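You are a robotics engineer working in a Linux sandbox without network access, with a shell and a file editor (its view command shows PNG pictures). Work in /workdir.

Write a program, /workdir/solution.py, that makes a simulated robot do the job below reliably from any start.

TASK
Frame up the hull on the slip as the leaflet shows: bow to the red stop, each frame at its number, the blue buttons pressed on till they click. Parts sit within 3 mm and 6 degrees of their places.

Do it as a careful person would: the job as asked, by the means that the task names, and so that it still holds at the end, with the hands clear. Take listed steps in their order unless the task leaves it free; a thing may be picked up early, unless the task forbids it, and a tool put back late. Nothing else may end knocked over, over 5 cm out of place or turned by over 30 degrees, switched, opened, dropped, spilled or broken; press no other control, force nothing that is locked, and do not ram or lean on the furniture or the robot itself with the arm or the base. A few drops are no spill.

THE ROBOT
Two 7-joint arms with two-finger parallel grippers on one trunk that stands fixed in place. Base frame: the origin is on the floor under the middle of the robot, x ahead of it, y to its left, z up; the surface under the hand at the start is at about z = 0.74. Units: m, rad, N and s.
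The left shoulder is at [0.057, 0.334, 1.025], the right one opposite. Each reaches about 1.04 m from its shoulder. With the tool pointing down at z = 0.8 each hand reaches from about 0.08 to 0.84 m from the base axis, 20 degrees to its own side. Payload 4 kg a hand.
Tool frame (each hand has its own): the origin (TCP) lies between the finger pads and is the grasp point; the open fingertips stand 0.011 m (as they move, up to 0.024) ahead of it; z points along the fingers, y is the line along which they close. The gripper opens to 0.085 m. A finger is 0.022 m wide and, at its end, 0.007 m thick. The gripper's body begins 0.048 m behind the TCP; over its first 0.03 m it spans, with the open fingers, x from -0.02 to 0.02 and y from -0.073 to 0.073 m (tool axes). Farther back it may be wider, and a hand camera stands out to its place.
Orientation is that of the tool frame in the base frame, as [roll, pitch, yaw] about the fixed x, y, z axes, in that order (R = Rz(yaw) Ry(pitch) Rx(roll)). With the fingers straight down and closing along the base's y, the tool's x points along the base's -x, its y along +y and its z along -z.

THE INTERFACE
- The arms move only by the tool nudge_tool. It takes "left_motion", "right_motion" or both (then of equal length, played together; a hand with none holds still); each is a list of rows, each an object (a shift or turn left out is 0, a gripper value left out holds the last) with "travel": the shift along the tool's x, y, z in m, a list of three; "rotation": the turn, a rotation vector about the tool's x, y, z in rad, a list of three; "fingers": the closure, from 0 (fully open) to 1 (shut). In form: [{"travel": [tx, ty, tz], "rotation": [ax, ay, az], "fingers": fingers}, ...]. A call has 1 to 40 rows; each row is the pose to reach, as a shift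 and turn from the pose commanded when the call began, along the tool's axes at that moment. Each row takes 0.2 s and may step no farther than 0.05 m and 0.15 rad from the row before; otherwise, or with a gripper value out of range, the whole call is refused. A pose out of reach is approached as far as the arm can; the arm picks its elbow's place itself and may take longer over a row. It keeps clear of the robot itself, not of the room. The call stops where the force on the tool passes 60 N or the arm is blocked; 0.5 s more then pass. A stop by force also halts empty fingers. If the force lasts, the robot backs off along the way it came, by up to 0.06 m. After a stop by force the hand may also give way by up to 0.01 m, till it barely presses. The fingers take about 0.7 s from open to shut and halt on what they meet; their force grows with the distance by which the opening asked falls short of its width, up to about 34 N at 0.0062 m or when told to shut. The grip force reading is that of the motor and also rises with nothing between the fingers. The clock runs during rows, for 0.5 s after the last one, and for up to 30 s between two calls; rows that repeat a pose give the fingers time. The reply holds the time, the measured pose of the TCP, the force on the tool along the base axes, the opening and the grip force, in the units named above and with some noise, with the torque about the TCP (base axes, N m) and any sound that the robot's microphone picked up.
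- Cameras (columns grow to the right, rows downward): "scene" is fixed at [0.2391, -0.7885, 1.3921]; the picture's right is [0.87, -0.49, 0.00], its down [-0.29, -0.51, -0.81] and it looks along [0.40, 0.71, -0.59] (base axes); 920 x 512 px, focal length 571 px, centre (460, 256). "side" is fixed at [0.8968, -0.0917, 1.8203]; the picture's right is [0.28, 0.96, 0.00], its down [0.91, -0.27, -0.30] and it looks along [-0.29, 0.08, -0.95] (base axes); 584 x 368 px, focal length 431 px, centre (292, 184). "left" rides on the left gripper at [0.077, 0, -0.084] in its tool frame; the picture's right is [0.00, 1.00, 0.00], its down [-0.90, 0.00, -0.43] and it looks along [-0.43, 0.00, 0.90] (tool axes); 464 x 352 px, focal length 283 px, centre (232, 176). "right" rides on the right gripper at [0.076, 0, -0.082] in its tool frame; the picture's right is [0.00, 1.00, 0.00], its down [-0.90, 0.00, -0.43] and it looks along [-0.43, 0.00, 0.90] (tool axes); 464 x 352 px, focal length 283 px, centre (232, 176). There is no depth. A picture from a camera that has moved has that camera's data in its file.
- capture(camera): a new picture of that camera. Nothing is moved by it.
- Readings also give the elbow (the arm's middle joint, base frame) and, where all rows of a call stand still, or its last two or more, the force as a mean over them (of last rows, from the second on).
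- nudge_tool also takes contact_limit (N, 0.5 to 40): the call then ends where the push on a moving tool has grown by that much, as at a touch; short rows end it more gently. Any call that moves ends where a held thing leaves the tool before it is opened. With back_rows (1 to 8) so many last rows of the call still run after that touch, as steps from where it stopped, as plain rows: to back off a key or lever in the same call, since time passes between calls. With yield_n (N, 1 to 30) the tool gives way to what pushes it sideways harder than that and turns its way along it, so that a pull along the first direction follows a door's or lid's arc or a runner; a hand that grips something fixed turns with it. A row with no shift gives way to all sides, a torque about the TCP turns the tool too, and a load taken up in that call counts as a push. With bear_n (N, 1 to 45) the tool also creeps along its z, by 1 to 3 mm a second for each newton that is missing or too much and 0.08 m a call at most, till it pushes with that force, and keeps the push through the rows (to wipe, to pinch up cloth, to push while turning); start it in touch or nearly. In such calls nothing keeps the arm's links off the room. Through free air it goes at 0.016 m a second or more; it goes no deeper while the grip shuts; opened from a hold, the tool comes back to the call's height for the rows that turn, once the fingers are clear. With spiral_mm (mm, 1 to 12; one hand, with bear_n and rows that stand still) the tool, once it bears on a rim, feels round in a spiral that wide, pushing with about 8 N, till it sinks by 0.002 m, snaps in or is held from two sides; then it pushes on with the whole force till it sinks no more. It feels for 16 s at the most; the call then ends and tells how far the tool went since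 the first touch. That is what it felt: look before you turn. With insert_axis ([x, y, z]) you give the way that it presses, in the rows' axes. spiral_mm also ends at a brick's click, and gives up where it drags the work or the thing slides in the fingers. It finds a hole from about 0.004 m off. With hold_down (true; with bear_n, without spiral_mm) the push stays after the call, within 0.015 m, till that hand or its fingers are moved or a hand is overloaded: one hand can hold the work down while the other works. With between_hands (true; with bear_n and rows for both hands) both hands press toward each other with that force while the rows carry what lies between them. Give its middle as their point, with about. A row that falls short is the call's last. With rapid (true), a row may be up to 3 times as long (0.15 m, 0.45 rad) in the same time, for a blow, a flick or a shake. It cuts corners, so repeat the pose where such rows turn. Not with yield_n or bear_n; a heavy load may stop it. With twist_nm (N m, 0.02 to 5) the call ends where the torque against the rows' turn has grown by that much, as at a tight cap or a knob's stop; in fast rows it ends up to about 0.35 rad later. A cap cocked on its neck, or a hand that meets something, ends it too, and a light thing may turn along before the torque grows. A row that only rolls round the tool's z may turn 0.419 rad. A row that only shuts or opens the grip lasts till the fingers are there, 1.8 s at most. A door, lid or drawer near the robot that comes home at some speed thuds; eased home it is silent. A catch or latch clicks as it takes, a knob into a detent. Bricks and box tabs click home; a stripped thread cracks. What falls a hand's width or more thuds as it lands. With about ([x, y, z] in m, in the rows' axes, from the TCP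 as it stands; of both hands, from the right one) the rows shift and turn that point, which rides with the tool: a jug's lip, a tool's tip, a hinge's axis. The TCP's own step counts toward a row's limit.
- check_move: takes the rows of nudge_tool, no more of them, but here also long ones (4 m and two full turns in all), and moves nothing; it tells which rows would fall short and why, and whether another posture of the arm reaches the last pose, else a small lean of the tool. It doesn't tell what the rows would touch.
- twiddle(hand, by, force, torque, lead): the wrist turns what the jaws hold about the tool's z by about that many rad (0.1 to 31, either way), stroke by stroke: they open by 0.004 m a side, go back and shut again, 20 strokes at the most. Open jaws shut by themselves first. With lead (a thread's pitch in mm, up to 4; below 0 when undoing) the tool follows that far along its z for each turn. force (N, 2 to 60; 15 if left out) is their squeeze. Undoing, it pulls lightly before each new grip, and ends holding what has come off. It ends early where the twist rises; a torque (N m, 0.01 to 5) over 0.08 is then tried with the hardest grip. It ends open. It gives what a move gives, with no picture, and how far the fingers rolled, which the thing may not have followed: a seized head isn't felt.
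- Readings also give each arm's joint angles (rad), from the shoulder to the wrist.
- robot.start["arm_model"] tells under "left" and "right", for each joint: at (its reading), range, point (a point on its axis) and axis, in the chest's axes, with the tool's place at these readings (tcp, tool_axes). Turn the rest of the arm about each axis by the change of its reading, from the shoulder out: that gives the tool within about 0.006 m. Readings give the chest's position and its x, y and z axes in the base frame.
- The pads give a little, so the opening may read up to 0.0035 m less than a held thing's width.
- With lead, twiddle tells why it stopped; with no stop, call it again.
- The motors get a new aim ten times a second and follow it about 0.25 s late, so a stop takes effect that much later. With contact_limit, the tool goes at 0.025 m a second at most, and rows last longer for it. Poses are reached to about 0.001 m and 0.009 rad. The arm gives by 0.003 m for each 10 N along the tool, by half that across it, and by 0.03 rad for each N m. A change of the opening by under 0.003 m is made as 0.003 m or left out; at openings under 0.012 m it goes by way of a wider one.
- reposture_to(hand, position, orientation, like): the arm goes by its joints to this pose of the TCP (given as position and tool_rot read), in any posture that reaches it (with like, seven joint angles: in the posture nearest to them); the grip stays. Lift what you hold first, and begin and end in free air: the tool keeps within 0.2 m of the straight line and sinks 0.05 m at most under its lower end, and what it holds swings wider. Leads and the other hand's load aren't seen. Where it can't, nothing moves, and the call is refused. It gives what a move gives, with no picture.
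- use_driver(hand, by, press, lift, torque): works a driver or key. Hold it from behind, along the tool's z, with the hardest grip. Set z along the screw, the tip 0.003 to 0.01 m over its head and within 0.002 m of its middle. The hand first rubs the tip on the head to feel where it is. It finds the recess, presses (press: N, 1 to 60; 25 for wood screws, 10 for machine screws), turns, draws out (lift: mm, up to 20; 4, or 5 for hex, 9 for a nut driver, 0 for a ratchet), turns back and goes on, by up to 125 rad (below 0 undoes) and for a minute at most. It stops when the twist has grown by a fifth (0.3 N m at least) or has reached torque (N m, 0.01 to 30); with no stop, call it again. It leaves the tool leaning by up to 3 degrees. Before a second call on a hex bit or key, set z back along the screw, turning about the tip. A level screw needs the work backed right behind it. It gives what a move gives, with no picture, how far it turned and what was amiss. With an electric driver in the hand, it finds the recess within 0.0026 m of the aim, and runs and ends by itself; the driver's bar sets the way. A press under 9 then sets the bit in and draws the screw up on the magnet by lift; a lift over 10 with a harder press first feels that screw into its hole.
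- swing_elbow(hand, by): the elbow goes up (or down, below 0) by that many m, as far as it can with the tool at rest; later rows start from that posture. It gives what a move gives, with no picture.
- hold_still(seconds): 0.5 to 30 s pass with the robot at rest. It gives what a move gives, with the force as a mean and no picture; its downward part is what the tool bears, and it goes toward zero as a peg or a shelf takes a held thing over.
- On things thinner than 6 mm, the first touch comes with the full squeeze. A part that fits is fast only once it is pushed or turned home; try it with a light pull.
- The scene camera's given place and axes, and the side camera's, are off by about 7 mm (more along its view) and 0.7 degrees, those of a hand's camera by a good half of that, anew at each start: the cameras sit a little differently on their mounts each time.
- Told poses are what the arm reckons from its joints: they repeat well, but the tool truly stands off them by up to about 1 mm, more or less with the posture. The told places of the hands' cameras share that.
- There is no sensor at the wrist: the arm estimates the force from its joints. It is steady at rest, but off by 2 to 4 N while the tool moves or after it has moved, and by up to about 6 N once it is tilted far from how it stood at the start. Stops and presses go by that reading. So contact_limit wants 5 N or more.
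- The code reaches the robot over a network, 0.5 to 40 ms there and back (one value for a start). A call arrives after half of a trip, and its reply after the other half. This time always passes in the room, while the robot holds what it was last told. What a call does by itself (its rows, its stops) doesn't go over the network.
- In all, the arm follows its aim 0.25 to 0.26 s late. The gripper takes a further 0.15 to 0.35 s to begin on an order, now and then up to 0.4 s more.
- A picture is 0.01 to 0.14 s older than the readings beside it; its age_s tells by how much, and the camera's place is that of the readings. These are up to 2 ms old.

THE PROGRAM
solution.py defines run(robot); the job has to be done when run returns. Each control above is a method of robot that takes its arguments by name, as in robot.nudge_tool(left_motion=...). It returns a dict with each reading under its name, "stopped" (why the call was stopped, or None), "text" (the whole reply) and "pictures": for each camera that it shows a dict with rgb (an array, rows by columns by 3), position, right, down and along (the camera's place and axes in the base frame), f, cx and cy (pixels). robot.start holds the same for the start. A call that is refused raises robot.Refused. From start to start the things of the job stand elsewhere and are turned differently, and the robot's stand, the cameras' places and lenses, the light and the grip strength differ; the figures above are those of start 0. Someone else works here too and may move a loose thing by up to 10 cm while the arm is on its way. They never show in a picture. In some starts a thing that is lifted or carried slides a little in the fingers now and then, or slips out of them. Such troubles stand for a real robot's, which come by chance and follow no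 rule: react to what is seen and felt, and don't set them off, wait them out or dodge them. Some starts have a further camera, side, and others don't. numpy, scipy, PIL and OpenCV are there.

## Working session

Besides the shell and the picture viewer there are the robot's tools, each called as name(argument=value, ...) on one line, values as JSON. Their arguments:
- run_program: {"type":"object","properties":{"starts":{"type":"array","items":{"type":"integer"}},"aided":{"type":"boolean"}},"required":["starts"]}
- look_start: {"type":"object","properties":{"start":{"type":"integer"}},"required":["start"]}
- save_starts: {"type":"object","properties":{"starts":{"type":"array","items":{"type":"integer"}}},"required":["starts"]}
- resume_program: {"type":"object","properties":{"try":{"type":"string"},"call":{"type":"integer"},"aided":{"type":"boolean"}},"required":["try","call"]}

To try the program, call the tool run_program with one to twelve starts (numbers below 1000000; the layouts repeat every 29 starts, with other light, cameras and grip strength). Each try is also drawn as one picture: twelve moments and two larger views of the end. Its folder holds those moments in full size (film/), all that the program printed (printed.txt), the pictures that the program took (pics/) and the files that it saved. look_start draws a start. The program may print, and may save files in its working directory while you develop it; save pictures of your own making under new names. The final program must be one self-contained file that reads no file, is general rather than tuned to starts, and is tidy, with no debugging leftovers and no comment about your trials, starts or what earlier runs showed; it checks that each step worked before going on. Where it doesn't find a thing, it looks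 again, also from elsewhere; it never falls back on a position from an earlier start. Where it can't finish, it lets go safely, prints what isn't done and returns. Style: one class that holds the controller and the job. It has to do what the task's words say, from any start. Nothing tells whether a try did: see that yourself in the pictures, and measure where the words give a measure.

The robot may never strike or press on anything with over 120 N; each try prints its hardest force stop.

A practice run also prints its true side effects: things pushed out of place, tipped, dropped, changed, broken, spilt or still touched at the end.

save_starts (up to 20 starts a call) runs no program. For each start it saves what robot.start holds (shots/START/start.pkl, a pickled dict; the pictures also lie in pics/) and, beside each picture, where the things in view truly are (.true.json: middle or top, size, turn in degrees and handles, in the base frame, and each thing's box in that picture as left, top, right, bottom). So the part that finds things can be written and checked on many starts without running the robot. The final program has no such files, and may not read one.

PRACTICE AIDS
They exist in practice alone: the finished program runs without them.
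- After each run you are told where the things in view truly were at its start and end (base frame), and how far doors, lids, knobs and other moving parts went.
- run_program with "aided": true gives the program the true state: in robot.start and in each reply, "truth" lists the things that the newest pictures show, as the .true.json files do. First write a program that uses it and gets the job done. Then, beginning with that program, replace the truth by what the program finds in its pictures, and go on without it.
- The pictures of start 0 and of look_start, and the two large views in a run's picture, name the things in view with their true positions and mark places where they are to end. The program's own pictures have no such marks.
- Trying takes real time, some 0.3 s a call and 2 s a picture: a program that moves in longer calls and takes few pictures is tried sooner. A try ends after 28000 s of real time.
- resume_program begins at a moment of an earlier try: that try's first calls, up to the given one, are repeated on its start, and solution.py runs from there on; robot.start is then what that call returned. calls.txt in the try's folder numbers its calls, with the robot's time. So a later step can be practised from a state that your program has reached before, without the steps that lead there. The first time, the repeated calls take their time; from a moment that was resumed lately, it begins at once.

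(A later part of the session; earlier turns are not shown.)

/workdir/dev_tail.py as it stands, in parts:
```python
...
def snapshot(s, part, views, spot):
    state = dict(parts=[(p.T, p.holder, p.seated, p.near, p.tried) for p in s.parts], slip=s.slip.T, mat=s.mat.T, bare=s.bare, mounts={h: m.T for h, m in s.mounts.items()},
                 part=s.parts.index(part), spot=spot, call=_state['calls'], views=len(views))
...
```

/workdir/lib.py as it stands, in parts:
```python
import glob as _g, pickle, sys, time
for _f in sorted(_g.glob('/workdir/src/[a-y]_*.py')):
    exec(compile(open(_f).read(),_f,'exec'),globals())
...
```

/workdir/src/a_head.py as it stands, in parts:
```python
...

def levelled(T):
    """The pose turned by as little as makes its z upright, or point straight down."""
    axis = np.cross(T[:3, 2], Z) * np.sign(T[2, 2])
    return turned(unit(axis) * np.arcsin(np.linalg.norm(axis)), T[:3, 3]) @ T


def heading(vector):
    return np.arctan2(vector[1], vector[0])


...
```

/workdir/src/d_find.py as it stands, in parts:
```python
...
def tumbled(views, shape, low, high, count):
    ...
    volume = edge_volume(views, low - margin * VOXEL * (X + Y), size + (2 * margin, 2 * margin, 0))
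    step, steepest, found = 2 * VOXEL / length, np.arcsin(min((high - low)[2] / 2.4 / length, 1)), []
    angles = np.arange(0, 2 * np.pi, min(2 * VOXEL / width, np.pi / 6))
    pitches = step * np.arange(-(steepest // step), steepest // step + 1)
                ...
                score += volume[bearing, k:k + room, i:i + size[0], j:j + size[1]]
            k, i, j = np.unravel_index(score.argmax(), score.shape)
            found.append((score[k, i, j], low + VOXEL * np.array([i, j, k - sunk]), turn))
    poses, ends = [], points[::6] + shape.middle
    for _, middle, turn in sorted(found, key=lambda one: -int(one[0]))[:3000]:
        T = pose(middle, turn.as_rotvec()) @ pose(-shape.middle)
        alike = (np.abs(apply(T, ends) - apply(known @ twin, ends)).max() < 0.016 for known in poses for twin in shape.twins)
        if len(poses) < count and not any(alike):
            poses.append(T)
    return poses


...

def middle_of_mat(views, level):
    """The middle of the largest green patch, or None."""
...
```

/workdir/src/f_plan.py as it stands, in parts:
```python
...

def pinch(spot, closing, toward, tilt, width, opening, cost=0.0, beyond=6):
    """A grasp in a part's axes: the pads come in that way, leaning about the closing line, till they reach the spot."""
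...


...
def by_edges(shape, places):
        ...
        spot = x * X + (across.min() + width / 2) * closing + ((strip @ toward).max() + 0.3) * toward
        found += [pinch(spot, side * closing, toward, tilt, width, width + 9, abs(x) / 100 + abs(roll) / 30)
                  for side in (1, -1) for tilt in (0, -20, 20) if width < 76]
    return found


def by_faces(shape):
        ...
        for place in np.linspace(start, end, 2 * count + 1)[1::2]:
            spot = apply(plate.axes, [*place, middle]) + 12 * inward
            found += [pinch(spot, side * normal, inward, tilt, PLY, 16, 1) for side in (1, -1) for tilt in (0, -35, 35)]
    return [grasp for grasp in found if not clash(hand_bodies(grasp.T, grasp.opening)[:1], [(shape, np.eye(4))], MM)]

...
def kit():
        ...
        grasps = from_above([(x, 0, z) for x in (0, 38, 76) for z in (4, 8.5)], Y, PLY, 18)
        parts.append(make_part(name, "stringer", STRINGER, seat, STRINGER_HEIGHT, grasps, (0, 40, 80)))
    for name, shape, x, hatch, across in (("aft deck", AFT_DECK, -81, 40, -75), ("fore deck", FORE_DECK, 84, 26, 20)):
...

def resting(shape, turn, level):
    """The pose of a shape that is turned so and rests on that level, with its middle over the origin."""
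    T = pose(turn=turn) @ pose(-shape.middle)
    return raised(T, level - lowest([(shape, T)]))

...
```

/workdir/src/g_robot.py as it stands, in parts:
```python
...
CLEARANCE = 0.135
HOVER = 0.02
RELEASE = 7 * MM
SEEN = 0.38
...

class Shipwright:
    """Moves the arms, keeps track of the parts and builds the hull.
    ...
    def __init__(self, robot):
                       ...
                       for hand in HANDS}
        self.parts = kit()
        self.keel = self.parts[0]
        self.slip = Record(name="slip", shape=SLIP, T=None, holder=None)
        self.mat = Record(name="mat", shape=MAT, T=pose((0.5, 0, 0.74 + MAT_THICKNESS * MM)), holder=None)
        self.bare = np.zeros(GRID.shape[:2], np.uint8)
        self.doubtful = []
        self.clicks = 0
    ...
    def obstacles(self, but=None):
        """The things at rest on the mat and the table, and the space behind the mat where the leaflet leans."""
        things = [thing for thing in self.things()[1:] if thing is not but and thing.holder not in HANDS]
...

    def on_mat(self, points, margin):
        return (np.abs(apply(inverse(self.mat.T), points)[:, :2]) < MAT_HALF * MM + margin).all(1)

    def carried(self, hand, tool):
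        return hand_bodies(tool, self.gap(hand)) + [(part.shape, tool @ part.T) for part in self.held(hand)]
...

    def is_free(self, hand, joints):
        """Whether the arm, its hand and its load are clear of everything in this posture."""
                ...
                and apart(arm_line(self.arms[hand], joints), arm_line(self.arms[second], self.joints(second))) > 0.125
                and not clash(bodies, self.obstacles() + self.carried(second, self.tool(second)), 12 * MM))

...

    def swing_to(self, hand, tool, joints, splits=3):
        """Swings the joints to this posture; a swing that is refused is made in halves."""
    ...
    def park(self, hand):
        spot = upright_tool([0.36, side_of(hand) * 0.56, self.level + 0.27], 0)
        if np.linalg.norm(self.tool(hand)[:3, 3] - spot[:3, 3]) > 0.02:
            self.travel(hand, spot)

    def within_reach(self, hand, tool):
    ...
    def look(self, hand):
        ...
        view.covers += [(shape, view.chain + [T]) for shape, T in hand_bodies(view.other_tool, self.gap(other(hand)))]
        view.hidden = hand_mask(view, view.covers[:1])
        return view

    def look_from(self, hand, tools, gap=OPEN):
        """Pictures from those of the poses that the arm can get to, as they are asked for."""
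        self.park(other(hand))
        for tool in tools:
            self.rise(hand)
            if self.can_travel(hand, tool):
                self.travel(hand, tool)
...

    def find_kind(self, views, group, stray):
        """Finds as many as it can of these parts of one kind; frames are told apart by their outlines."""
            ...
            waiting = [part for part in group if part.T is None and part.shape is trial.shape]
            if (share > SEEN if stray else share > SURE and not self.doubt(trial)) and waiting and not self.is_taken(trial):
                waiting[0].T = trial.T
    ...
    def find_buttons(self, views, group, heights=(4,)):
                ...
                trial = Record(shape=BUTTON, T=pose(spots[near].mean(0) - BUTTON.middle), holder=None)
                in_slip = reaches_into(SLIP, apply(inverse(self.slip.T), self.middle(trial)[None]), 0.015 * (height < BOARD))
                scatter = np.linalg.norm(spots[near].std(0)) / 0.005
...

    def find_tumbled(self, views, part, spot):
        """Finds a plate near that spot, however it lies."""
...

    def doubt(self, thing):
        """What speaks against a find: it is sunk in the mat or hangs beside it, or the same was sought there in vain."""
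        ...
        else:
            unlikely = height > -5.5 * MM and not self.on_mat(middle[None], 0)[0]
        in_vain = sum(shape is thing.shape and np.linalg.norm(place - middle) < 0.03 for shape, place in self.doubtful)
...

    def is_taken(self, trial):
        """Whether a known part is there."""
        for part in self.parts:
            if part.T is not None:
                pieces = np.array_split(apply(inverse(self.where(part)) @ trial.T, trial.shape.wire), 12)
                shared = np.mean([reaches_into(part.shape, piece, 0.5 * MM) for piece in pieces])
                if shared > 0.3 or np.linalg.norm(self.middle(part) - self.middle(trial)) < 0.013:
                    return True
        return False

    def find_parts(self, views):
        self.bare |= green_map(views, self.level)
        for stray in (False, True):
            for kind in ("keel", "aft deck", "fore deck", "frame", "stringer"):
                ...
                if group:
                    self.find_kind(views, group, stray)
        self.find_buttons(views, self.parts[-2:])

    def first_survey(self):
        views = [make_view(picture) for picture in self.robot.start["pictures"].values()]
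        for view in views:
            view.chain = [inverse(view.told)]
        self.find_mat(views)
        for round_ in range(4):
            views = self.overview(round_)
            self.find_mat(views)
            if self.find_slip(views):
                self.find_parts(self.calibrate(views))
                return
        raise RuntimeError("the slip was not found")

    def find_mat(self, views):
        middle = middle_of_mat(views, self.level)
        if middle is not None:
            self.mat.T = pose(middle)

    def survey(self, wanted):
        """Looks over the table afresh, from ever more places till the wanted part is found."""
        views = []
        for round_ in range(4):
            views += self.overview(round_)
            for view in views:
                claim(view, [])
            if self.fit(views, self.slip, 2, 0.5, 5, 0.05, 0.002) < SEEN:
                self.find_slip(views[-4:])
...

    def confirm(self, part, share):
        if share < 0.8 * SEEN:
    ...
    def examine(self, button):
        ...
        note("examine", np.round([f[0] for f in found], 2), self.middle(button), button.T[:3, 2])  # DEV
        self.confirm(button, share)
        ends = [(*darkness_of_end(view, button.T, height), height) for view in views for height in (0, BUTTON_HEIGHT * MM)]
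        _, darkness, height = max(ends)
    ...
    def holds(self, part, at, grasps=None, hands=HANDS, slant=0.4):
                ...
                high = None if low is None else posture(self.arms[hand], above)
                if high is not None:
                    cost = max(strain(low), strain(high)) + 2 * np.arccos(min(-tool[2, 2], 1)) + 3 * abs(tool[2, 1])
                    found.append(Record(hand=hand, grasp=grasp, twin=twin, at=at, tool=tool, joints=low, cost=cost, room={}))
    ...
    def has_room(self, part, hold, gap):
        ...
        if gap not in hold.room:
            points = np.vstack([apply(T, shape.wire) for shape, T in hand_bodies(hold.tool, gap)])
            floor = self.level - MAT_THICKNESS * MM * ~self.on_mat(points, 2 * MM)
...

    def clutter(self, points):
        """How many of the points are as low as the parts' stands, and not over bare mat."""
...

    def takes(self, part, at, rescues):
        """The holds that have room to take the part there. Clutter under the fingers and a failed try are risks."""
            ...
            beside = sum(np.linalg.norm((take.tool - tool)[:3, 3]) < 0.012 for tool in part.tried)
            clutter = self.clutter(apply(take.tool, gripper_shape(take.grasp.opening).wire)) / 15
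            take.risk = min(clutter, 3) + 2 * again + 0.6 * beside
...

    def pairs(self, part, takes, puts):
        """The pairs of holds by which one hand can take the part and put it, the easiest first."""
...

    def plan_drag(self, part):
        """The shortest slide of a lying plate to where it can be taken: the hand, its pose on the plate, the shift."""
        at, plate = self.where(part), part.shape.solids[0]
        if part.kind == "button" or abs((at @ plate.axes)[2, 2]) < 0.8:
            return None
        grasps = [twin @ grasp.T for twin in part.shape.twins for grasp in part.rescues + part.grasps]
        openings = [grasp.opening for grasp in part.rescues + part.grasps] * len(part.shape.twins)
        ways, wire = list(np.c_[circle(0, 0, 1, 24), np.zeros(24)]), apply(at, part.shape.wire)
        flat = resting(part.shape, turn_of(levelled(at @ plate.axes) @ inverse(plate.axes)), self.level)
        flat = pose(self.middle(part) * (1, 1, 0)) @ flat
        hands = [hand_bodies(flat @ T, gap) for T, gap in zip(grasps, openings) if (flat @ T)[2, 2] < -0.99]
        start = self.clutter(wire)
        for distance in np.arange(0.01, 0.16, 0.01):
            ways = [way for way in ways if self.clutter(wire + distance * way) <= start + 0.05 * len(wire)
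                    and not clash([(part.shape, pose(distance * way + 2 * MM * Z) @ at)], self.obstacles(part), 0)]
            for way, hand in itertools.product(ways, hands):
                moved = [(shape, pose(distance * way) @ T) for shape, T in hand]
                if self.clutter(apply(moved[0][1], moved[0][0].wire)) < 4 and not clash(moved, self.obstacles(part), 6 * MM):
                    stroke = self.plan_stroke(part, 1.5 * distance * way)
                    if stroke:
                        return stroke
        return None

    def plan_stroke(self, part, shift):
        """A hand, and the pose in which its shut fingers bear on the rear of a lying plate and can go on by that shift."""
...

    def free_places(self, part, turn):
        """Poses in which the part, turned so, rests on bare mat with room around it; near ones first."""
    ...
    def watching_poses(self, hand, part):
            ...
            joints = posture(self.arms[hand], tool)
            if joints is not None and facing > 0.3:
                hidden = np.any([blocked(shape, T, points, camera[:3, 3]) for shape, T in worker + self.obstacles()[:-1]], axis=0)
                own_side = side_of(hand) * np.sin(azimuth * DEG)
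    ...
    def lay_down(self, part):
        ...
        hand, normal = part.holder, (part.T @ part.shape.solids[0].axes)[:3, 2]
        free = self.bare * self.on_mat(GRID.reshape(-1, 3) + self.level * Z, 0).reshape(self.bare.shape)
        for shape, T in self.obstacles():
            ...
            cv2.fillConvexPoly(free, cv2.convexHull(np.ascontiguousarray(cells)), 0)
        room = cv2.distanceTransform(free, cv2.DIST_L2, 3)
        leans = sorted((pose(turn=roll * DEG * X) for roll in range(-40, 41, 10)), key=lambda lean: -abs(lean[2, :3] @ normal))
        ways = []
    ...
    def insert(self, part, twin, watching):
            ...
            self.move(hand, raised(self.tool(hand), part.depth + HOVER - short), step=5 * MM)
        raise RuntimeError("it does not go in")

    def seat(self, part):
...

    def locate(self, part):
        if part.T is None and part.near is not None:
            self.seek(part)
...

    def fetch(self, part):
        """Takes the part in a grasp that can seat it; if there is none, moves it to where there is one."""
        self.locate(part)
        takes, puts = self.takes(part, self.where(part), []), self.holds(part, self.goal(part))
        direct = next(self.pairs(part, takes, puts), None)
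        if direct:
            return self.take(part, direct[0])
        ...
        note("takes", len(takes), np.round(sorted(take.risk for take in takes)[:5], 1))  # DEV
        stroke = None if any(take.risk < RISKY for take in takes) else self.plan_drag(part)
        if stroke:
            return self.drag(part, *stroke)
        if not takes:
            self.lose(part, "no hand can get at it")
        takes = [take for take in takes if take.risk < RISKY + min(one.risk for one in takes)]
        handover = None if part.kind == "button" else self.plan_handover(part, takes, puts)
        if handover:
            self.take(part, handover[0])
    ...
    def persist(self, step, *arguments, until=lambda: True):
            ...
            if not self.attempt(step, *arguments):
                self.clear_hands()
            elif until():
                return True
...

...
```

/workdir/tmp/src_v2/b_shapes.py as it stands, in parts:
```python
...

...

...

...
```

```bash
cd /workdir; cp -r src tmp/src_v3; cat > tmp/ed.py <<'EOF'
import sys
def sub(path, old, new, count=1):
    s=open(path).read()
    if s.count(old)<1 or (count==1 and s.count(old)>1): print('!!',path,s.count(old),repr(old[:70])); return
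    open(path,'w').write(s.replace(old,new))
def cut(path,start,end,new):
    s=open(path).read(); i=s.index(start); j=s.index(end,i+len(start)); open(path,'w').write(s[:i]+new+s[j:])
A,B,C,D,E,F,G=['/workdir/src/'+n+'.py' for n in 'a_head b_shapes c_fit d_find e_kin f_plan g_robot'.split()]
EOF
cat > tmp/e1.py <<'EOF'
exec(open('/workdir/tmp/ed.py').read())
# shapes
cut(B,'\ndef reaches_into','def clash','''def within(shape, points, margin):
    """Which of the points, in the shape's axes, lie in it or within the margin of it."""
    found = np.zeros(len(points), bool)
    near = np.flatnonzero((np.abs(points - shape.middle) < shape.corners.max(0) - shape.middle + margin).all(1))
    for solid in shape.solids if len(near) else ():
        local = points[near] @ solid.axes[:3, :3]
        low, high = np.r_[solid.outline.min(0), solid.low], np.r_[solid.outline.max(0), solid.high]
        boxed = ((local > low - margin) & (local < high + margin)).all(1)
        if boxed.any():
            sides, off = np.roll(solid.outline, -1, axis=0) - solid.outline, local[boxed, None, :2] - solid.outline
            along = np.clip((off * sides).sum(2) / ((sides ** 2).sum(1) + 1e-15), 0, 1)
            distance = np.linalg.norm(off - along[..., None] * sides, axis=2).min(1)
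            found[near[boxed]] |= inside(solid.outline, local[boxed]) | (distance < margin)
    return found


''')
sub(B,'if reaches_into(b, apply(step, a.wire), margin) or reaches_into(a, apply(inverse(step), b.wire), margin):','if within(b, apply(step, a.wire), margin).any() or within(a, apply(inverse(step), b.wire), margin).any():')
sub(B,'BACKDROP = make_shape([prism([(5, 0), (160, 280), (200, 0)], -240, 240, "xz", "white")], spacing=0.1)','LEAFLET = make_shape([prism([(-10, 0), (146, 272), (170, 272), (180, 0)], -222, 222, "xz", "white")], spacing=0.1)')
sub(B,'HATCH_TOP = 19\n','PAGE = pose(turn=-60 * DEG * Y)\nPAGE_SIZE = np.array([300, 420])\nHATCH_TOP = 19\n')
# finding
sub(D,'''            k, i, j = np.unravel_index(score.argmax(), score.shape)
            found.append((score[k, i, j], low + VOXEL * np.array([i, j, k - sunk]), turn))
    poses, ends = [], points[::6] + shape.middle
    for _, middle, turn in sorted(found, key=lambda one: -int(one[0]))[:3000]:
        T = pose(middle, turn.as_rotvec()) @ pose(-shape.middle)
        alike = (np.abs(apply(T, ends) - apply(known @ twin, ends)).max() < 0.016 for known in poses for twin in shape.twins)
        if len(poses) < count and not any(alike):
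            poses.append(T)
    return poses
''','''            better = score.max(0) > best
            if better.any():
                best[better], height[better], turns[better] = score.max(0)[better], score.argmax(0)[better] - sunk, turn
    poses, ends = [], points[::6] + shape.middle
    for i, j in np.transpose(np.unravel_index(np.argsort(255 - best, axis=None), best.shape)):
        middle = low + VOXEL * np.array([i, j, height[i, j]])
        T = pose(middle, turns[i, j]) @ pose(-shape.middle)
        close = [known for known in poses if np.linalg.norm(apply(known, shape.middle) - middle) < 0.03]
        apart_by = [np.abs(apply(T, ends) - apply(known @ twin, ends)).max() for known in close for twin in shape.twins]
        if len(close) < count / 4 and min(apart_by, default=1) > 0.016:
            poses.append(T)
        if len(poses) == count:
            break
    return poses
''')
sub(D,'''    step, steepest, found = 2 * VOXEL / length, np.arcsin(min((high - low)[2] / 2.4 / length, 1)), []
''','''    step, steepest = 2 * VOXEL / length, np.arcsin(min((high - low)[2] / 2.4 / length, 1))
    best, height, turns = np.zeros(size[:2], np.uint8), np.zeros(size[:2]), np.zeros((*size[:2], 3))
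''')
sub(D,'''score.argmax(0)[better] - sunk, turn
''','''score.argmax(0)[better] - sunk, turn.as_rotvec()
''')
open(D,'a').write('''

def leaflet_pose(views, T):
    """The pose near this one at which the views show most white just inside the page's outline, and least outside."""
    def outline(inset):
        length, half = PAGE_SIZE / (1, 2) - inset
        corners = np.c_[rectangle(inset, length, -half, half), np.zeros(4)] * MM
        return apply(PAGE, np.linspace(corners, np.roll(corners, 1, axis=0), 16, endpoint=False).reshape(-1, 3))

    steps = np.array(list(itertools.product(np.linspace(-0.1, 0.1, 11), np.linspace(-0.2, 0.2, 17), np.linspace(-0.35, 0.35, 11))))
    for span, inset in ((1, 20), (0.2, 8), (0.06, 4)):
        poses, score = np.array([T @ pose((x, y, 0), yaw * Z) for x, y, yaw in span * steps]), -np.abs(steps).sum(1)
        points = np.array([[apply(one, rim) for one in poses] for rim in (outline(inset), outline(-inset))])
        for view in views:
            pixels = project(view, apply(chain_pose(view.chain), points))
            white = sample(ramp(view.rgb.min(2) / (view.rgb.max(2) + 1), 0.62, 0.78) * ramp(view.rgb[..., 1], 70, 110), pixels)
            score += ((white[0] - white[1]) * ((pixels > 0) & (pixels < view.size)).all((0, 3))).sum(1)
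        T = poses[score.argmax()]
    return T
''')
# grasps
sub(F,'''            spot = apply(plate.axes, [*place, middle]) + 12 * inward
            found += [pinch(spot, side * normal, inward, tilt, PLY, 16, 1) for side in (1, -1) for tilt in (0, -35, 35)]
''','''            for depth, opening, cost in ((12, 16, 1), (5.5, 10, 2.5)):
                spot = apply(plate.axes, [*place, middle]) + depth * inward
                found += [pinch(spot, side * normal, inward, tilt, PLY, opening, cost)
                          for side in (1, -1) for tilt in (0, -35, 35)]
''')
sub(F,'''        found += [pinch(spot, side * closing, toward, tilt, width, width + 9, abs(x) / 100 + abs(roll) / 30)
                  for side in (1, -1) for tilt in (0, -20, 20) if width < 76]
''','''        for play, cost in ((9, 0), (4.5, 1.5)):
            found += [pinch(spot, side * closing, toward, tilt, width, width + play, cost + abs(x) / 100 + abs(roll) / 30)
                      for side in (1, -1) for tilt in (0, -20, 20) if width < 76]
''')
sub(F,'(0, 40, 80)))','(0, 40, 80, 110)))')
# robot
sub(G,'''        self.bare = np.zeros(GRID.shape[:2], np.uint8)
''','''        self.leaflet = Record(T=pose((0.75, 0, 0.74)))
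        self.bare = np.zeros(GRID.shape[:2], np.uint8)
''')
cut(G,'''        """The things at rest on the mat and the table, and the space''','    def on_mat','''        """The things at rest on the mat and the table."""
        things = [thing for thing in self.things()[1:] if thing is not but and thing.holder not in HANDS]
        return [(thing.shape, self.where(thing)) for thing in things] + [(LEAFLET, self.leaflet.T)]

''')
sub(G,'self.obstacles()[:-1]','self.obstacles()')
sub(G,'''        view.hidden = hand_mask(view, view.covers[:1])
        return view
''','''        view.covers.append((LEAFLET, view.chain + [self.leaflet]))
        view.hidden = hand_mask(view, view.covers[:1])
        return view
''')
cut(G,'    def first_survey','    def survey','''    def first_survey(self):
        start = [make_view(picture) for picture in self.robot.start["pictures"].values()]
        for view in start:
            view.chain = [inverse(view.told)]
        self.find_mat(start, [])
        for round_ in range(4):
            views = self.overview(round_)
            self.find_mat(views, start)
            if self.find_slip(views):
                views = self.calibrate(views)
                self.find_leaflet(views + start)
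                return self.find_parts(views)
        raise RuntimeError("the slip was not found")

    def find_mat(self, views, farther_views):
        middle = middle_of_mat(views, self.level)
        if middle is not None:
            self.mat.T = pose(middle)
        self.find_leaflet(views + farther_views)

    def find_leaflet(self, views):
        """Finds the leaflet, which leans on the table behind the mat."""
        self.leaflet.T = leaflet_pose(views, self.mat.T @ pose(np.array([MAT_HALF[0] + 60, 0, -MAT_THICKNESS]) * MM))
        note("leaflet", np.round(offset(self.mat.T, self.leaflet.T) * 1e3))  # DEV

''')
sub(G,"for stray in (False, True):","for stray in (False, False, True):")
sub(G,'''in_slip = reaches_into(SLIP, apply(inverse(self.slip.T), self.middle(trial)[None]), 0.015 * (height < BOARD))''','''in_slip = within(SLIP, apply(inverse(self.slip.T), self.middle(trial)[None]), 0.015 * (height < BOARD))[0]''')
cut(G,'    def is_taken','    def find_parts','''    def is_taken(self, trial):
        """Whether a known part is there."""
        for part in self.parts:
            if part.T is not None:
                shared = within(part.shape, apply(inverse(self.where(part)) @ trial.T, trial.shape.wire), MM).mean()
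                alike = 0.5 < part.shape.radius / trial.shape.radius < 2 and part is not self.keel
                if shared > 0.35 or alike and np.linalg.norm(self.middle(part) - self.middle(trial)) < 0.008:
                    return True
        return False

''')
EOF
python tmp/e1.py; grep -n "reaches_into\|BACKDROP" src/* *.py | grep -v "^solution"
```

```text
(no output)
```

```bash
cd /workdir; cat > tmp/e2.py <<'EOF'
exec(open('/workdir/tmp/ed.py').read())
cut(A,'def levelled','def heading','''def levelled(T):
    """The rotation vector of the nearest pose that has one of its axes upright."""
    steepest = T[:3, np.abs(T[2, :3]).argmax()]
    axis = np.cross(steepest, Z) * np.sign(steepest[2])
    return turn_of(pose(turn=unit(axis) * np.arcsin(np.linalg.norm(axis))) @ T)


''')
sub(F,'''def resting(shape, turn, level):
    """The pose of a shape that is turned so and rests on that level, with its middle over the origin."""
    T = pose(turn=turn) @ pose(-shape.middle)
''','''def resting(shape, turn, level, spot=(0, 0, 0)):
    """The pose of a shape that is turned so and rests on that level, with its middle over that spot."""
    T = pose(spot, turn) @ pose(-shape.middle)
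''')
# moving
cut(G,'    def is_free','    def swing_to','''    def is_free(self, hand, joints, margin=12 * MM):
        """Whether the arm, its hand and its load are clear of everything in this posture."""
        bodies, second = self.carried(hand, forward(self.arms[hand], joints)[0]), other(hand)
        return (lowest(bodies) > self.level + 0.05
                and self.arms_apart(hand, joints, self.joints(second)) > ARM_WIDTH + 3 * margin
                and not clash(bodies, self.obstacles() + self.carried(second, self.tool(second)), margin))

    def arms_apart(self, hand, joints, other_joints):
        return apart(arm_line(self.arms[hand], joints), arm_line(self.arms[other(hand)], other_joints))

    def route(self, hand, target, margin=12 * MM):
        """Poses with postures that lead to the target by free swings of the joints, or None."""
        detours = [[]]
        for shift in ((-0.08, 0, 0.03), (0, 0, 0.08), (-0.16, 0, 0.08), (0.08, 0, 0.08), (0, side_of(hand) * 0.12, 0.05)):
            ends = [pose(shift) @ end for end in (self.tool(hand), target)]
            detours += [ends[:1], ends[1:], ends]
        for detour in detours:
            stops = [(tool, posture(self.arms[hand], tool)) for tool in (*detour, target)]
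            corners = [self.joints(hand), *(joints for _, joints in stops)]
            if all(joints is not None for joints in corners):
                if all(self.is_free(hand, joints, margin) for a, b in zip(corners, corners[1:]) for joints in swing(a, b)):
                    return stops
        return None

    def travel(self, hand, target):
        """Takes the hand up and over to a pose in free air."""
        self.rise(hand)
        stops = self.route(hand, target) or self.route(hand, target, 3 * MM)
        if stops is None:
            raise RuntimeError(f"the {hand} arm has no free way")
        for tool, joints in stops:
            self.swing_to(hand, tool, joints)

''')
sub(G,'''        spot = upright_tool([0.36, side_of(hand) * 0.56, self.level + 0.27], 0)
        if np.linalg.norm(self.tool(hand)[:3, 3] - spot[:3, 3]) > 0.02:
            self.travel(hand, spot)
''','''        if np.linalg.norm((self.tool(hand) - PARKING[hand])[:3, 3]) > 0.02:
            self.travel(hand, PARKING[hand])
''')
sub(G,'''class Shipwright:''','''PARKING = {hand: upright_tool([0.36, side_of(hand) * 0.56, 1.02], 0) for hand in HANDS}


class Shipwright:''')
sub(G,'HOVER = 0.02\n','ARM_WIDTH = 0.09\nHOVER = 0.02\n')
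sub(G,'''        self.parts = kit()
''','''        self.parked = {hand: posture(self.arms[hand], PARKING[hand]) for hand in HANDS}
        self.parts = kit()
''')
sub(G,'''                if high is not None:
                    cost''','''                if high is not None and self.arms_apart(hand, high, self.parked[other(hand)]) > ARM_WIDTH + 0.06:
                    cost''')
sub(G,'''            if joints is not None and facing > 0.3:
''','''            if joints is not None and facing > 0.3 and self.arms_apart(hand, joints, self.joints(other(hand))) > ARM_WIDTH + 0.06:
''')
# finding
sub(G,'def find_kind(self, views, group, stray):','def find_kind(self, views, group, stray, bar):')
sub(G,'(share > SEEN if stray else share > SURE and not self.doubt(trial))','(share > bar if stray else share > SURE and not self.doubt(trial))')
sub(G,'def find_parts(self, views):','def find_parts(self, views, bar=SEEN):')
sub(G,'self.find_kind(views, group, stray)','self.find_kind(views, group, stray, bar)')
cut(G,'    def find_tumbled','    def doubt','''    def find_tumbled(self, views, shape, spot):
        """Rated finds of a plate near that spot, however it lies. One that lies or stands squarely is the likelier."""
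        for view in views:
            claim(view, self.sightings([view], self.things()))
        found, slack = [], 3 * MM / shape.radius / DEG
        for T in tumbled(views, shape, spot + (-0.13, -0.13, -0.03), spot + (0.13, 0.13, 0.11), 32):
            trial = Record(shape=shape, T=T, holder=None)
            self.fit(views, trial, 3, slack, 12, 3, 5)
            found.append((self.fit(views, trial, 1, 1, 5, 1, 2) - self.doubt(trial), trial))
            for level in (self.level, self.level - MAT_THICKNESS * MM):
                square = Record(shape=shape, T=resting(shape, levelled(trial.T), level, self.middle(trial)), holder=None)
                if np.abs(apply(square.T, shape.corners) - apply(trial.T, shape.corners))[:, 2].max() < 5 * MM:
                    found.append((self.fit(views, square, 1.5, 1, 6, 0.4, 0.1) - self.doubt(square) + 0.04, square))
        note("tumbled", np.round(sorted([one[0] for one in found])[::-1][:12], 2))  # DEV
        return [(share, trial) for share, trial in found if not self.is_taken(trial)]

''')
cut(G,'    def survey','    def confirm','''    def survey(self, views, bar):
        """Finds the slip and the loose parts afresh."""
        for view in views:
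            claim(view, [])
        if self.fit(views, self.slip, 2, 0.5, 5, 0.05, 0.002) < SEEN:
            self.find_slip(views[-4:])
        for part in self.parts:
            if part.holder is None:
                self.forget(part)
        self.find_parts(views, bar)

    def seek(self, part, spot):
        """Looks from all sides for a part that has fallen or been moved near that spot. Returns the rated finds of a plate."""
        spot, views = np.r_[spot[:2], self.level + 0.02], []
        cameras = [vantage(spot, azimuth, 32, 0.32) for azimuth in (120, 60, 0, -60, -120, 180)]
        for hand in sorted(HANDS, key=lambda hand: -side_of(hand) * spot[1]):
            if len(views) < 4:
                tools = [self.within_reach(hand, camera @ inverse(self.mounts[hand].T)) for camera in cameras]
                views += self.look_from(hand, tools[::side_of(hand)])
        snapshot(self, part, views, spot)  # DEV
        self.bare |= green_map(views, self.level)
        if views and part.kind == "button":
            self.find_buttons(views, [part], range(-4, 120, 8))
        self.last_views = views  # DEV
        return self.find_tumbled(views, part.shape, spot) if views and part.kind != "button" else []

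    def locate(self, part):
        """Looks for a part near where it was last, all over the table, and ever farther around.
        The longer that takes, the less sure a find has to be."""
        views, found = [], [(0, None)]
        for round_, shift in enumerate((0 * X, 0.18 * Y, -0.18 * Y, 0.12 * X)):
            bar = SURE + (SEEN - SURE) * round_ / 3
            if part.T is None and part.near is not None:
                found += self.seek(part, part.near + shift)
                share, best = max(found, key=lambda one: one[0])
                if share > bar:
                    part.T = best.T
                    self.fit(self.last_views, part, 0.01, 0.01, 3, 0.01, 0.01); show("seek " + part.name, self.seen)  # DEV
                    note("  found", part.name, f"{share:.2f}", self.middle(part), np.round(part.T[2, :3], 2))  # DEV
            if not self.choose(part):
                views += self.overview(round_)
                self.survey(views, bar)
            if self.choose(part):
                return
        raise RuntimeError("it was not found")

    def choose(self, part):
        """Lets a part change places with another one of its shape that is easier to get; tells whether its place is known."""
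        for twin in self.parts:
            if twin is not part and twin.shape is part.shape and twin.T is not None and twin.holder is None:
                if part.T is None or self.risk(part) > max(self.risk(twin), RISKY):
                    (part.T, part.near, part.tried), (twin.T, twin.near, twin.tried) = (
                        (one.T, one.near, one.tried) for one in (twin, part))
        return part.T is not None

''')
cut(G,'    def locate(self, part):\n        if part.T is None and part.near','    def fetch','')
sub(G,'''        self.locate(part)
''','''        self.locate(part)
        if part.kind == "button":
            self.examine(part)
''')
sub(G,'''    def pairs(self''','''    def risk(self, part):
        return min((take.risk for take in self.takes(part, self.where(part), part.rescues)), default=np.inf)

    def pairs(self''')
sub(G,'''        self.confirm(button, share)
''','''        shares = [self.fit([view], Record(shape=BUTTON, T=button.T, holder=None), 0.3, 1, 3, 0.3, 0.1) for view in views]
        self.confirm(button, max([share, *sorted(shares)[-2:-1]]))
''')
# insertion that fails
sub(G,'''        raise RuntimeError("it does not go in")
''','''        self.clear_hands()
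        self.put_away(part)
        self.lose(part, "it does not go in")
''')
cut(G,'    def plan_drag','    def plan_stroke','''    def plan_drag(self, part):
        """The shortest slide of a lying plate to where it can be taken: the hand, its pose on the plate, the shift."""
        at, plate, middle = self.where(part), part.shape.solids[0], self.middle(part)
        if part.kind == "button" or abs((at @ plate.axes)[2, 2]) < 0.8:
            return None
        flat = resting(part.shape, levelled(at), self.level, middle)
        hands = [hand_bodies(flat @ twin @ grasp.T, grasp.opening) for twin in part.shape.twins
                 for grasp in part.rescues + part.grasps if (flat @ twin @ grasp.T)[2, 2] < -0.99 and grasp.cost < 1.5]
        ways, wire = list(np.c_[circle(0, 0, 1, 24), np.zeros(24)]), apply(at, part.shape.wire)
        wire, obstacles = wire[wire[:, 2] < self.level + 0.009], self.obstacles(part) + [(MAT, self.mat.T)]
        free = self.bare | cv2.dilate(footprint([(part.shape, at)]), None)
        for distance in np.arange(0.01, 0.16, 0.01):
            ways = [way for way in ways if self.clutter(wire + distance * way, free) < 3 and self.on_table(middle + 1.5 * distance * way)
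                    and not clash([(part.shape, pose(distance * way + 2 * MM * Z) @ at)], obstacles, 0)]
            for way, hand in itertools.product(ways, hands):
                moved = [(shape, pose(distance * way) @ T) for shape, T in hand]
                if self.clutter(apply(moved[0][1], moved[0][0].wire), free) < 4 and not clash(moved, self.obstacles(part), 6 * MM):
                    stroke = self.plan_stroke(part, 1.5 * distance * way)
                    if stroke:
                        return stroke
        return None

''')
cut(G,'    def clutter','    def takes','''    def clutter(self, points, free):
        """How many of the points are as low as the parts' stands, and over a piece of the mat that is not free."""
        points = points[(points[:, 2] < self.level + 0.014) & self.on_mat(points, -5 * MM)]
        return np.count_nonzero(at_grid(free, points) == 0)

''')
sub(G,'''gripper_shape(take.grasp.opening).wire)) / 15''','''gripper_shape(take.grasp.opening).wire), self.bare) / 15''')
sub(G,'''    def carried(self''','''    def on_table(self, point):
        """Whether a point is well within the table's edges, which lie close to the mat but for its far side."""
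        x, y, _ = apply(inverse(self.mat.T), point) / MM
        return x > 15 - MAT_HALF[0] and abs(y) < MAT_HALF[1] - 15

    def carried(self''')
cut(G,'''        free = self.bare * self.on_mat(GRID''','''        room = cv2.distanceTransform''','''        free = self.bare * self.on_mat(GRID.reshape(-1, 3), 0).reshape(self.bare.shape) * (1 - footprint(self.obstacles()))
''')
sub(D,'''def middle_of_mat''','''def footprint(bodies):
    """Over the grid: where these bodies are."""
    covered = np.zeros(GRID.shape[:2], np.uint8)
    for shape, T in bodies:
        cells = np.rint((apply(T, shape.corners) - GRID[0, 0])[:, 1::-1] / GRID_STEP).astype(np.int32)
        cv2.fillConvexPoly(covered, cv2.convexHull(np.ascontiguousarray(cells)), 1)
    return covered


def middle_of_mat''')
sub(G,'''        handover = None if part.kind == "button" else self.plan_handover(part, takes, puts)
''','''        pinches = distinct(take.grasp for take in takes if take.grasp.width == PLY * MM)
        direct = next(self.pairs(part, takes, self.holds(part, self.goal(part), pinches)), None)
        if direct:
            return self.take(part, direct[0])
        handover = None if part.kind == "button" else self.plan_handover(part, takes, puts)
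''')
sub('/workdir/dev_tail.py',"slip=s.slip.T,","slip=s.slip.T, leaflet=s.leaflet.T,")
sub('/workdir/snap.py',"    idx=[","    s.leaflet.T=st.get('leaflet',s.mat.T@pose((0.232,0.011,-0.008),0.15*Z) if '192' in run else s.mat.T@pose((0.216,-0.009,-0.008),0.15*Z))\n    idx=[")
EOF
python tmp/e2.py; cat > t25.py <<'EOF'
exec(open('snap.py').read())
VERB=False
ims=[]
for a in sys.argv[1:]:
    run,call=a.split(':'); s,part,views,spot,log=load(run,int(call)); t=time.time()
    s.bare |= green_map(views, s.level)
    found=sorted(s.find_tumbled(views,part.shape,spot),key=lambda o:-o[0])
    print(a,part.name,len(views),f'{time.time()-t:.0f}s',np.round([f[0] for f in found[:6]],2),flush=True)
    part.T=found[0][1].T; t=time.time()
    tk=s.takes(part,s.where(part),part.rescues); t1=time.time()-t
    dr=None if any(k.risk<RISKY for k in tk) else s.plan_drag(part)
    print('    ',s.middle(part),part.T[2,:3],'takes',len(tk),np.round(sorted(k.risk for k in tk)[:3],1),f'{t1:.0f}s','drag',dr and dr[2],flush=True)
    s.fit(views,part,0.01,0.01,3,0.01,0.01); v=max(s.seen,key=lambda x:x.support).view
    c=project(v,apply(chain_pose(v.chain),s.middle(part))).astype(int); x0=int(np.clip(c[0]-100,0,264)); y0=int(np.clip(c[1]-75,0,202))
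    ims.append(draw(v,LAST,2,(x0,y0,x0+200,y0+150),False))
while len(ims)%4: ims.append(ims[0]*0)
cv2.imwrite('tmp/a_%s.png'%sys.argv[1][9:12],np.vstack([np.hstack(ims[i:i+4]) for i in range(0,len(ims),4)]))
EOF
ls runs/019*/snap* | sed 's/.*start//;s/\/snap_0*/:/;s/.pkl//' | tr '\n' ' '
export OMP_NUM_THREADS=1; (python t25.py 019_start203:{121,307,428,603,812} > tmp/o1.txt 2>&1 &) ; timeout 560 python t25.py 019_start192:{83,174,359,632,705,877,1007} ; cat tmp/o1.txt
```

```text
192:83 192:174 192:359 192:406 192:453 192:503 192:632 192:705 192:877 192:911 192:928 192:941 192:954 192:967 192:1007 192:1033 192:1058 192:1083 192:1108 192:1133 192:1245 192:1820 192:1851 192:1882 192:1913 192:1944 203:121 203:137 203:153 203:169 203:185 203:201 203:307 203:323 203:339 203:355 203:371 203:387 203:428 203:603 203:628 203:653 203:678 203:704 203:729 203:812 203:850 203:923 203:1039 203:1124 203:1270 019_start192:83 keel 6 31s [0.75 0.62 0.62 0.52 0.52 0.52]
     [ 0.394 -0.087  0.766] [0.002 0.996 0.088] takes 224 [0. 0. 0.] 2s drag None
019_start192:174 frame 1 6 12s [0.61 0.44 0.4  0.38 0.37 0.36]
     [0.452 0.225 0.772] [-0.039 -0.164  0.986] takes 109 [0. 0. 0.] 1s drag None
019_start192:359 frame 1 6 12s [0.34 0.29 0.29 0.28 0.27 0.26]
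     [ 0.285 -0.448  0.764] [-0.033 -0.145  0.989] takes 98 [0. 0. 0.] 1s drag None
019_start192:632 frame 4 5 13s [0.7  0.7  0.66 0.66 0.53 0.4 ]
     [0.523 0.307 0.773] [-0.     0.002  1.   ] takes 35 [0. 0. 0.] 0s drag None
019_start192:705 frame 5 6 14s [0.61 0.57 0.31 0.26 0.26 0.25]
     [ 0.458 -0.036  0.772] [-0.     0.003 -1.   ] takes 140 [0. 0. 0.] 1s drag None
019_start192:877 frame 8 5 11s [0.61 0.33 0.32 0.28 0.28 0.27]
     [ 0.575 -0.169  0.827] [-0.004  0.681  0.732] takes 42 [0. 0. 0.] 1s drag None
019_start192:1007 port stringer 6 20s [0.71 0.67 0.19 0.15 0.13 0.1 ]
     [ 0.411 -0.095  0.75 ] [-0.001 -1.    -0.   ] takes 0 [] 7s drag [-0.   -0.03  0.  ]
019_start203:121 frame 1 6 12s [0.73 0.73 0.69 0.51 0.41 0.4 ]
     [0.612 0.261 0.773] [ 0.002 -0.001  1.   ] takes 0 [] 0s drag None
019_start203:307 frame 4 6 15s [0.82 0.82 0.82 0.82 0.78 0.78]
     [0.764 0.24  0.744] [-0.007  1.    -0.   ] takes 0 [] 0s drag None
019_start203:428 frame 5 6 15s [0.74 0.74 0.72 0.7  0.7  0.63]
     [0.623 0.279 0.773] [-0.001 -0.001  1.   ] takes 22 [0. 0. 0.] 0s drag None
019_start203:603 port stringer 6 21s [0.81 0.8  0.49 0.49 0.48 0.47]
     [0.581 0.047 0.75 ] [0.003 1.    0.002] takes 32 [0. 0. 0.] 5s drag None
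019_start203:812 aft deck 6 19s [0.65 0.61 0.46 0.46 0.03 0.02]
     [0.503 0.008 0.758] [ 0.002  0.004 -1.   ] takes 22 [0. 0. 0.] 0s drag None
```

```bash
cd /workdir; python -c "
import cv2,numpy as np
cv2.imwrite('tmp/a.png',np.vstack([cv2.imread('tmp/a_192.png'),cv2.imread('tmp/a_203.png')]))"
```

```text
(no output)
```

View /workdir/tmp/a.png

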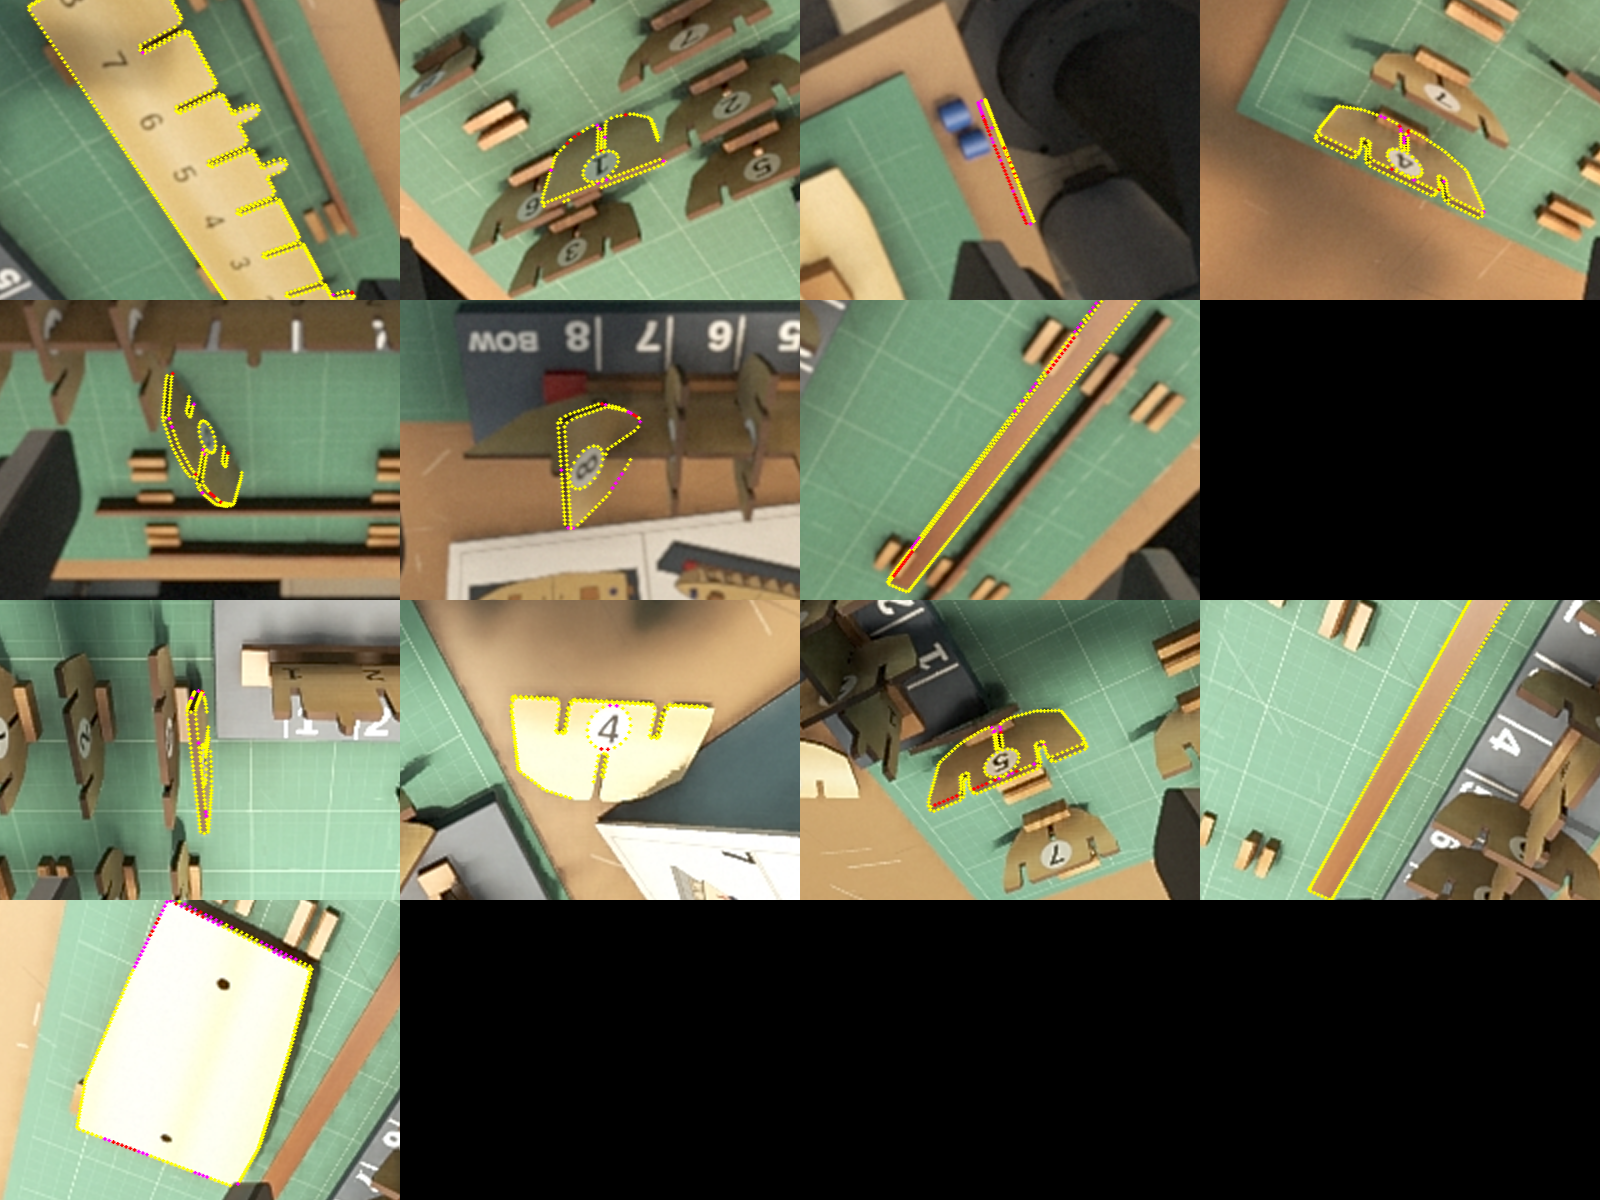

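```bash
cd /workdir; cat > tmp/e3.py <<'EOF'
exec(open('/workdir/tmp/ed.py').read())
cut(G,'    def plan_drag','    def free_places','''    def room(self, but=None):
        """Over the grid: how far (cells) it is to the nearest thing, clutter or edge of the table."""
        free = self.bare | ~self.on_mat(GRID, 0) | (footprint([(but.shape, self.where(but))]) if but else 0)
        free = free * self.on_table(GRID) * (1 - footprint(self.obstacles(but)))
        return cv2.distanceTransform(free.astype(np.uint8), cv2.DIST_L2, 3)

    def slides(self, part):
        """The shifts by which a lying plate can slide to where fingers have room at its edges, the shortest first."""
        at, middle = self.where(part), self.middle(part)
        flat = resting(part.shape, levelled(at), self.level, middle)
        hands = [hand_bodies(flat @ twin @ grasp.T, grasp.opening) for twin in part.shape.twins
                 for grasp in part.rescues + part.grasps if (flat @ twin @ grasp.T)[2, 2] < -0.99 and grasp.cost < 1.5]
        ways, wire, obstacles = list(COMPASS), apply(at, part.shape.wire), self.obstacles(part)
        wire, free = wire[wire[:, 2] < self.level + 0.009], self.bare | cv2.dilate(footprint([(part.shape, at)]), None)
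        for distance in np.arange(0.01, 0.16, 0.01):
            ways = [way for way in ways if self.clutter(wire + distance * way, free) < 3 and self.can_shift(part, distance * way)]
            for shift in distance * np.array(ways):
                moved = ([(shape, pose(shift) @ T) for shape, T in hand] for hand in hands)
                if any(self.clutter(wire_of(hand[:1]), free) < 4 and not clash(hand, obstacles, 6 * MM) for hand in moved):
                    yield shift

    def shoves(self, part):
        """The shifts that bring a plate into the open, the best first."""
        room, wire = self.room(part), apply(self.where(part), part.shape.wire)
        shifts = [0.03 * way for way in COMPASS if self.can_shift(part, 0.01 * way)]
        return sorted(shifts, key=lambda shift: -at_grid(room, wire + shift).clip(0, 12).mean())

    def can_shift(self, part, shift):
        """Whether the part stays on the table and runs into nothing that it does not touch now."""
        before, after = ([(part.shape, pose(way + 2 * MM * Z) @ self.where(part))] for way in (0 * shift, shift))
        return (self.on_table(self.middle(part) + 1.5 * shift + 0.02 * unit(shift))
                and not any(clash(after, [body], 0) and not (body[0] is LEAFLET and clash(before, [body], 0))
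                            for body in self.obstacles(part) + [(MAT, self.mat.T)]))

    def plan_drag(self, part, anyhow):
        """A stroke that moves a plate to where it can be taken or, if that will do, anyhow into the open."""
        lying = abs((self.where(part) @ part.shape.solids[0].axes)[2, 2]) > 0.8
        shifts = itertools.chain(itertools.islice(self.slides(part), 20 * lying), self.shoves(part)[:8 * anyhow])
        return next(filter(None, (self.plan_stroke(part, 1.5 * shift) for shift in shifts)), None)

    def plan_stroke(self, part, shift):
        """A hand, the pose in which its shut fingers bear on a plate, best at its rear, and the shift to go on by."""
        way, column, spots = unit(shift), np.outer(np.arange(0.06, -0.03, -0.5 * MM), Z), []
        for ahead, aside in itertools.product((-30, -15, 0, 15, 30), (0, -15, 15, -30, 30, -70, 70)):
            spot = self.middle(part) + (ahead * way + aside * np.cross(Z, way)) * MM
            probes = spot + np.vstack([0 * Z, 6 * MM * COMPASS[::3]])[:, None] + column
            hits = within(part.shape, apply(inverse(self.where(part)), probes.reshape(-1, 3)), 0).reshape(9, -1)
            if hits[0].any():
                spots.append((ahead / 60 + abs(aside) / 30 - 3 * hits.any(1).mean(), spot + column[hits.any(0).argmax()]))
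        for (_, spot), yaw in itertools.product(sorted(spots, key=lambda one: one[0]), (90, -90, 0, 180, 45, -45, 135, -135)):
            tool = upright_tool(spot + fingertip(0) * Z, heading(way) / DEG + yaw)
            tools = [raised(tool, 0.05), tool, *between(tool, pose(shift) @ tool, 0.01)]
            if (not any(np.linalg.norm((tool - tried)[:3, 3]) < 5 * MM for tried in part.tried)
                    and not any(clash(hand_bodies(one, 0), self.obstacles(part), 2 * MM) for one in tools)):
                for hand in sorted(HANDS, key=lambda hand: -side_of(hand) * spot[1]):
                    if all(posture(self.arms[hand], one) is not None for one in (raised(tool, CLEARANCE), tool, tools[-1])):
                        return hand, tool, shift
        return None

''')
sub(G,'''        stroke = None if any(take.risk < RISKY for take in takes) else self.plan_drag(part)
        if stroke:
            return self.drag(part, *stroke)
''','''        if part.kind != "button" and all(take.risk > RISKY for take in takes):
            stroke = self.plan_drag(part, all(take.risk > 2.5 * RISKY for take in takes))
            if stroke:
                return self.drag(part, *stroke)
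''')
sub(G,'''        self.park(other(hand))
        self.travel(hand, self.aloft(tool, hand_bodies(tool, 0)))
        self.fingers(hand, 0)
''','''        part.tried.append(tool)
        self.park(other(hand))
        self.travel(hand, self.aloft(tool, hand_bodies(tool, 0)))
        self.fingers(hand, 0)
''')
cut(G,'''        free = self.bare * self.on_mat(GRID''','''        leans = sorted''','''        room = self.room() * self.on_mat(GRID, -0.03)
''')
sub(G,'''        return (np.abs(apply(inverse(self.mat.T), points)[:, :2]) < MAT_HALF * MM + margin).all(1)''','''        return (np.abs(apply(inverse(self.mat.T), points)[..., :2]) < MAT_HALF * MM + margin).all(-1)''')
cut(G,'    def on_table','    def carried','''    def on_table(self, points):
        """Whether points are surely on the table, whose edges lie close to the mat but for its far side."""
        return self.on_mat(points, 0) | self.on_mat(points - 0.25 * X, 0)

''')
sub(G,'self.on_mat(middle[None], 0)[0]','self.on_mat(middle, 0)')
sub(G,'''points = np.vstack([apply(T, shape.wire) for shape, T in hand_bodies(hold.tool, gap)])''','''points = wire_of(hand_bodies(hold.tool, gap))''')
sub(B,'def lowest','''def wire_of(bodies):
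    return np.vstack([apply(T, shape.wire) for shape, T in bodies])


def lowest''')
sub(F,'def pinch(','''COMPASS = np.c_[circle(0, 0, 1, 24), np.zeros(24)]


def pinch(''')
sub('/workdir/t25.py',"s.plan_drag(part)","s.plan_drag(part,not tk)")
sub('/workdir/t25.py',"dr and dr[2],","dr and (dr[0],dr[1][:3,3],dr[2]),f'{time.time()-t:.0f}s',")
EOF
python tmp/e3.py; export OMP_NUM_THREADS=1; (python t25.py 019_start203:{121,307} > tmp/o1.txt 2>&1 &) ; timeout 560 python t25.py 019_start192:1007; sleep 25; cat tmp/o1.txt
```

```text
019_start192:1007 port stringer 6 31s [0.71 0.67 0.19 0.15 0.13 0.1 ]
     [ 0.411 -0.095  0.75 ] [-0.001 -1.    -0.   ] takes 0 [] 10s drag ('right', array([ 0.411, -0.065,  0.776]), array([-0.  , -0.03,  0.  ])) 10s
019_start203:121 frame 1 6 15s [0.73 0.73 0.69 0.51 0.41 0.4 ]
     [0.612 0.261 0.773] [ 0.002 -0.001  1.   ] takes 0 [] 0s drag ('left', array([0.612, 0.261, 0.822]), array([-0.039, -0.022,  0.   ])) 0s
019_start203:307 frame 4 6 25s [0.82 0.82 0.82 0.82 0.78 0.78]
     [0.764 0.24  0.744] [-0.007  1.    -0.   ] takes 0 [] 1s drag ('left', array([0.743, 0.261, 0.77 ]), array([-0.011, -0.011,  0.   ])) 1s
```

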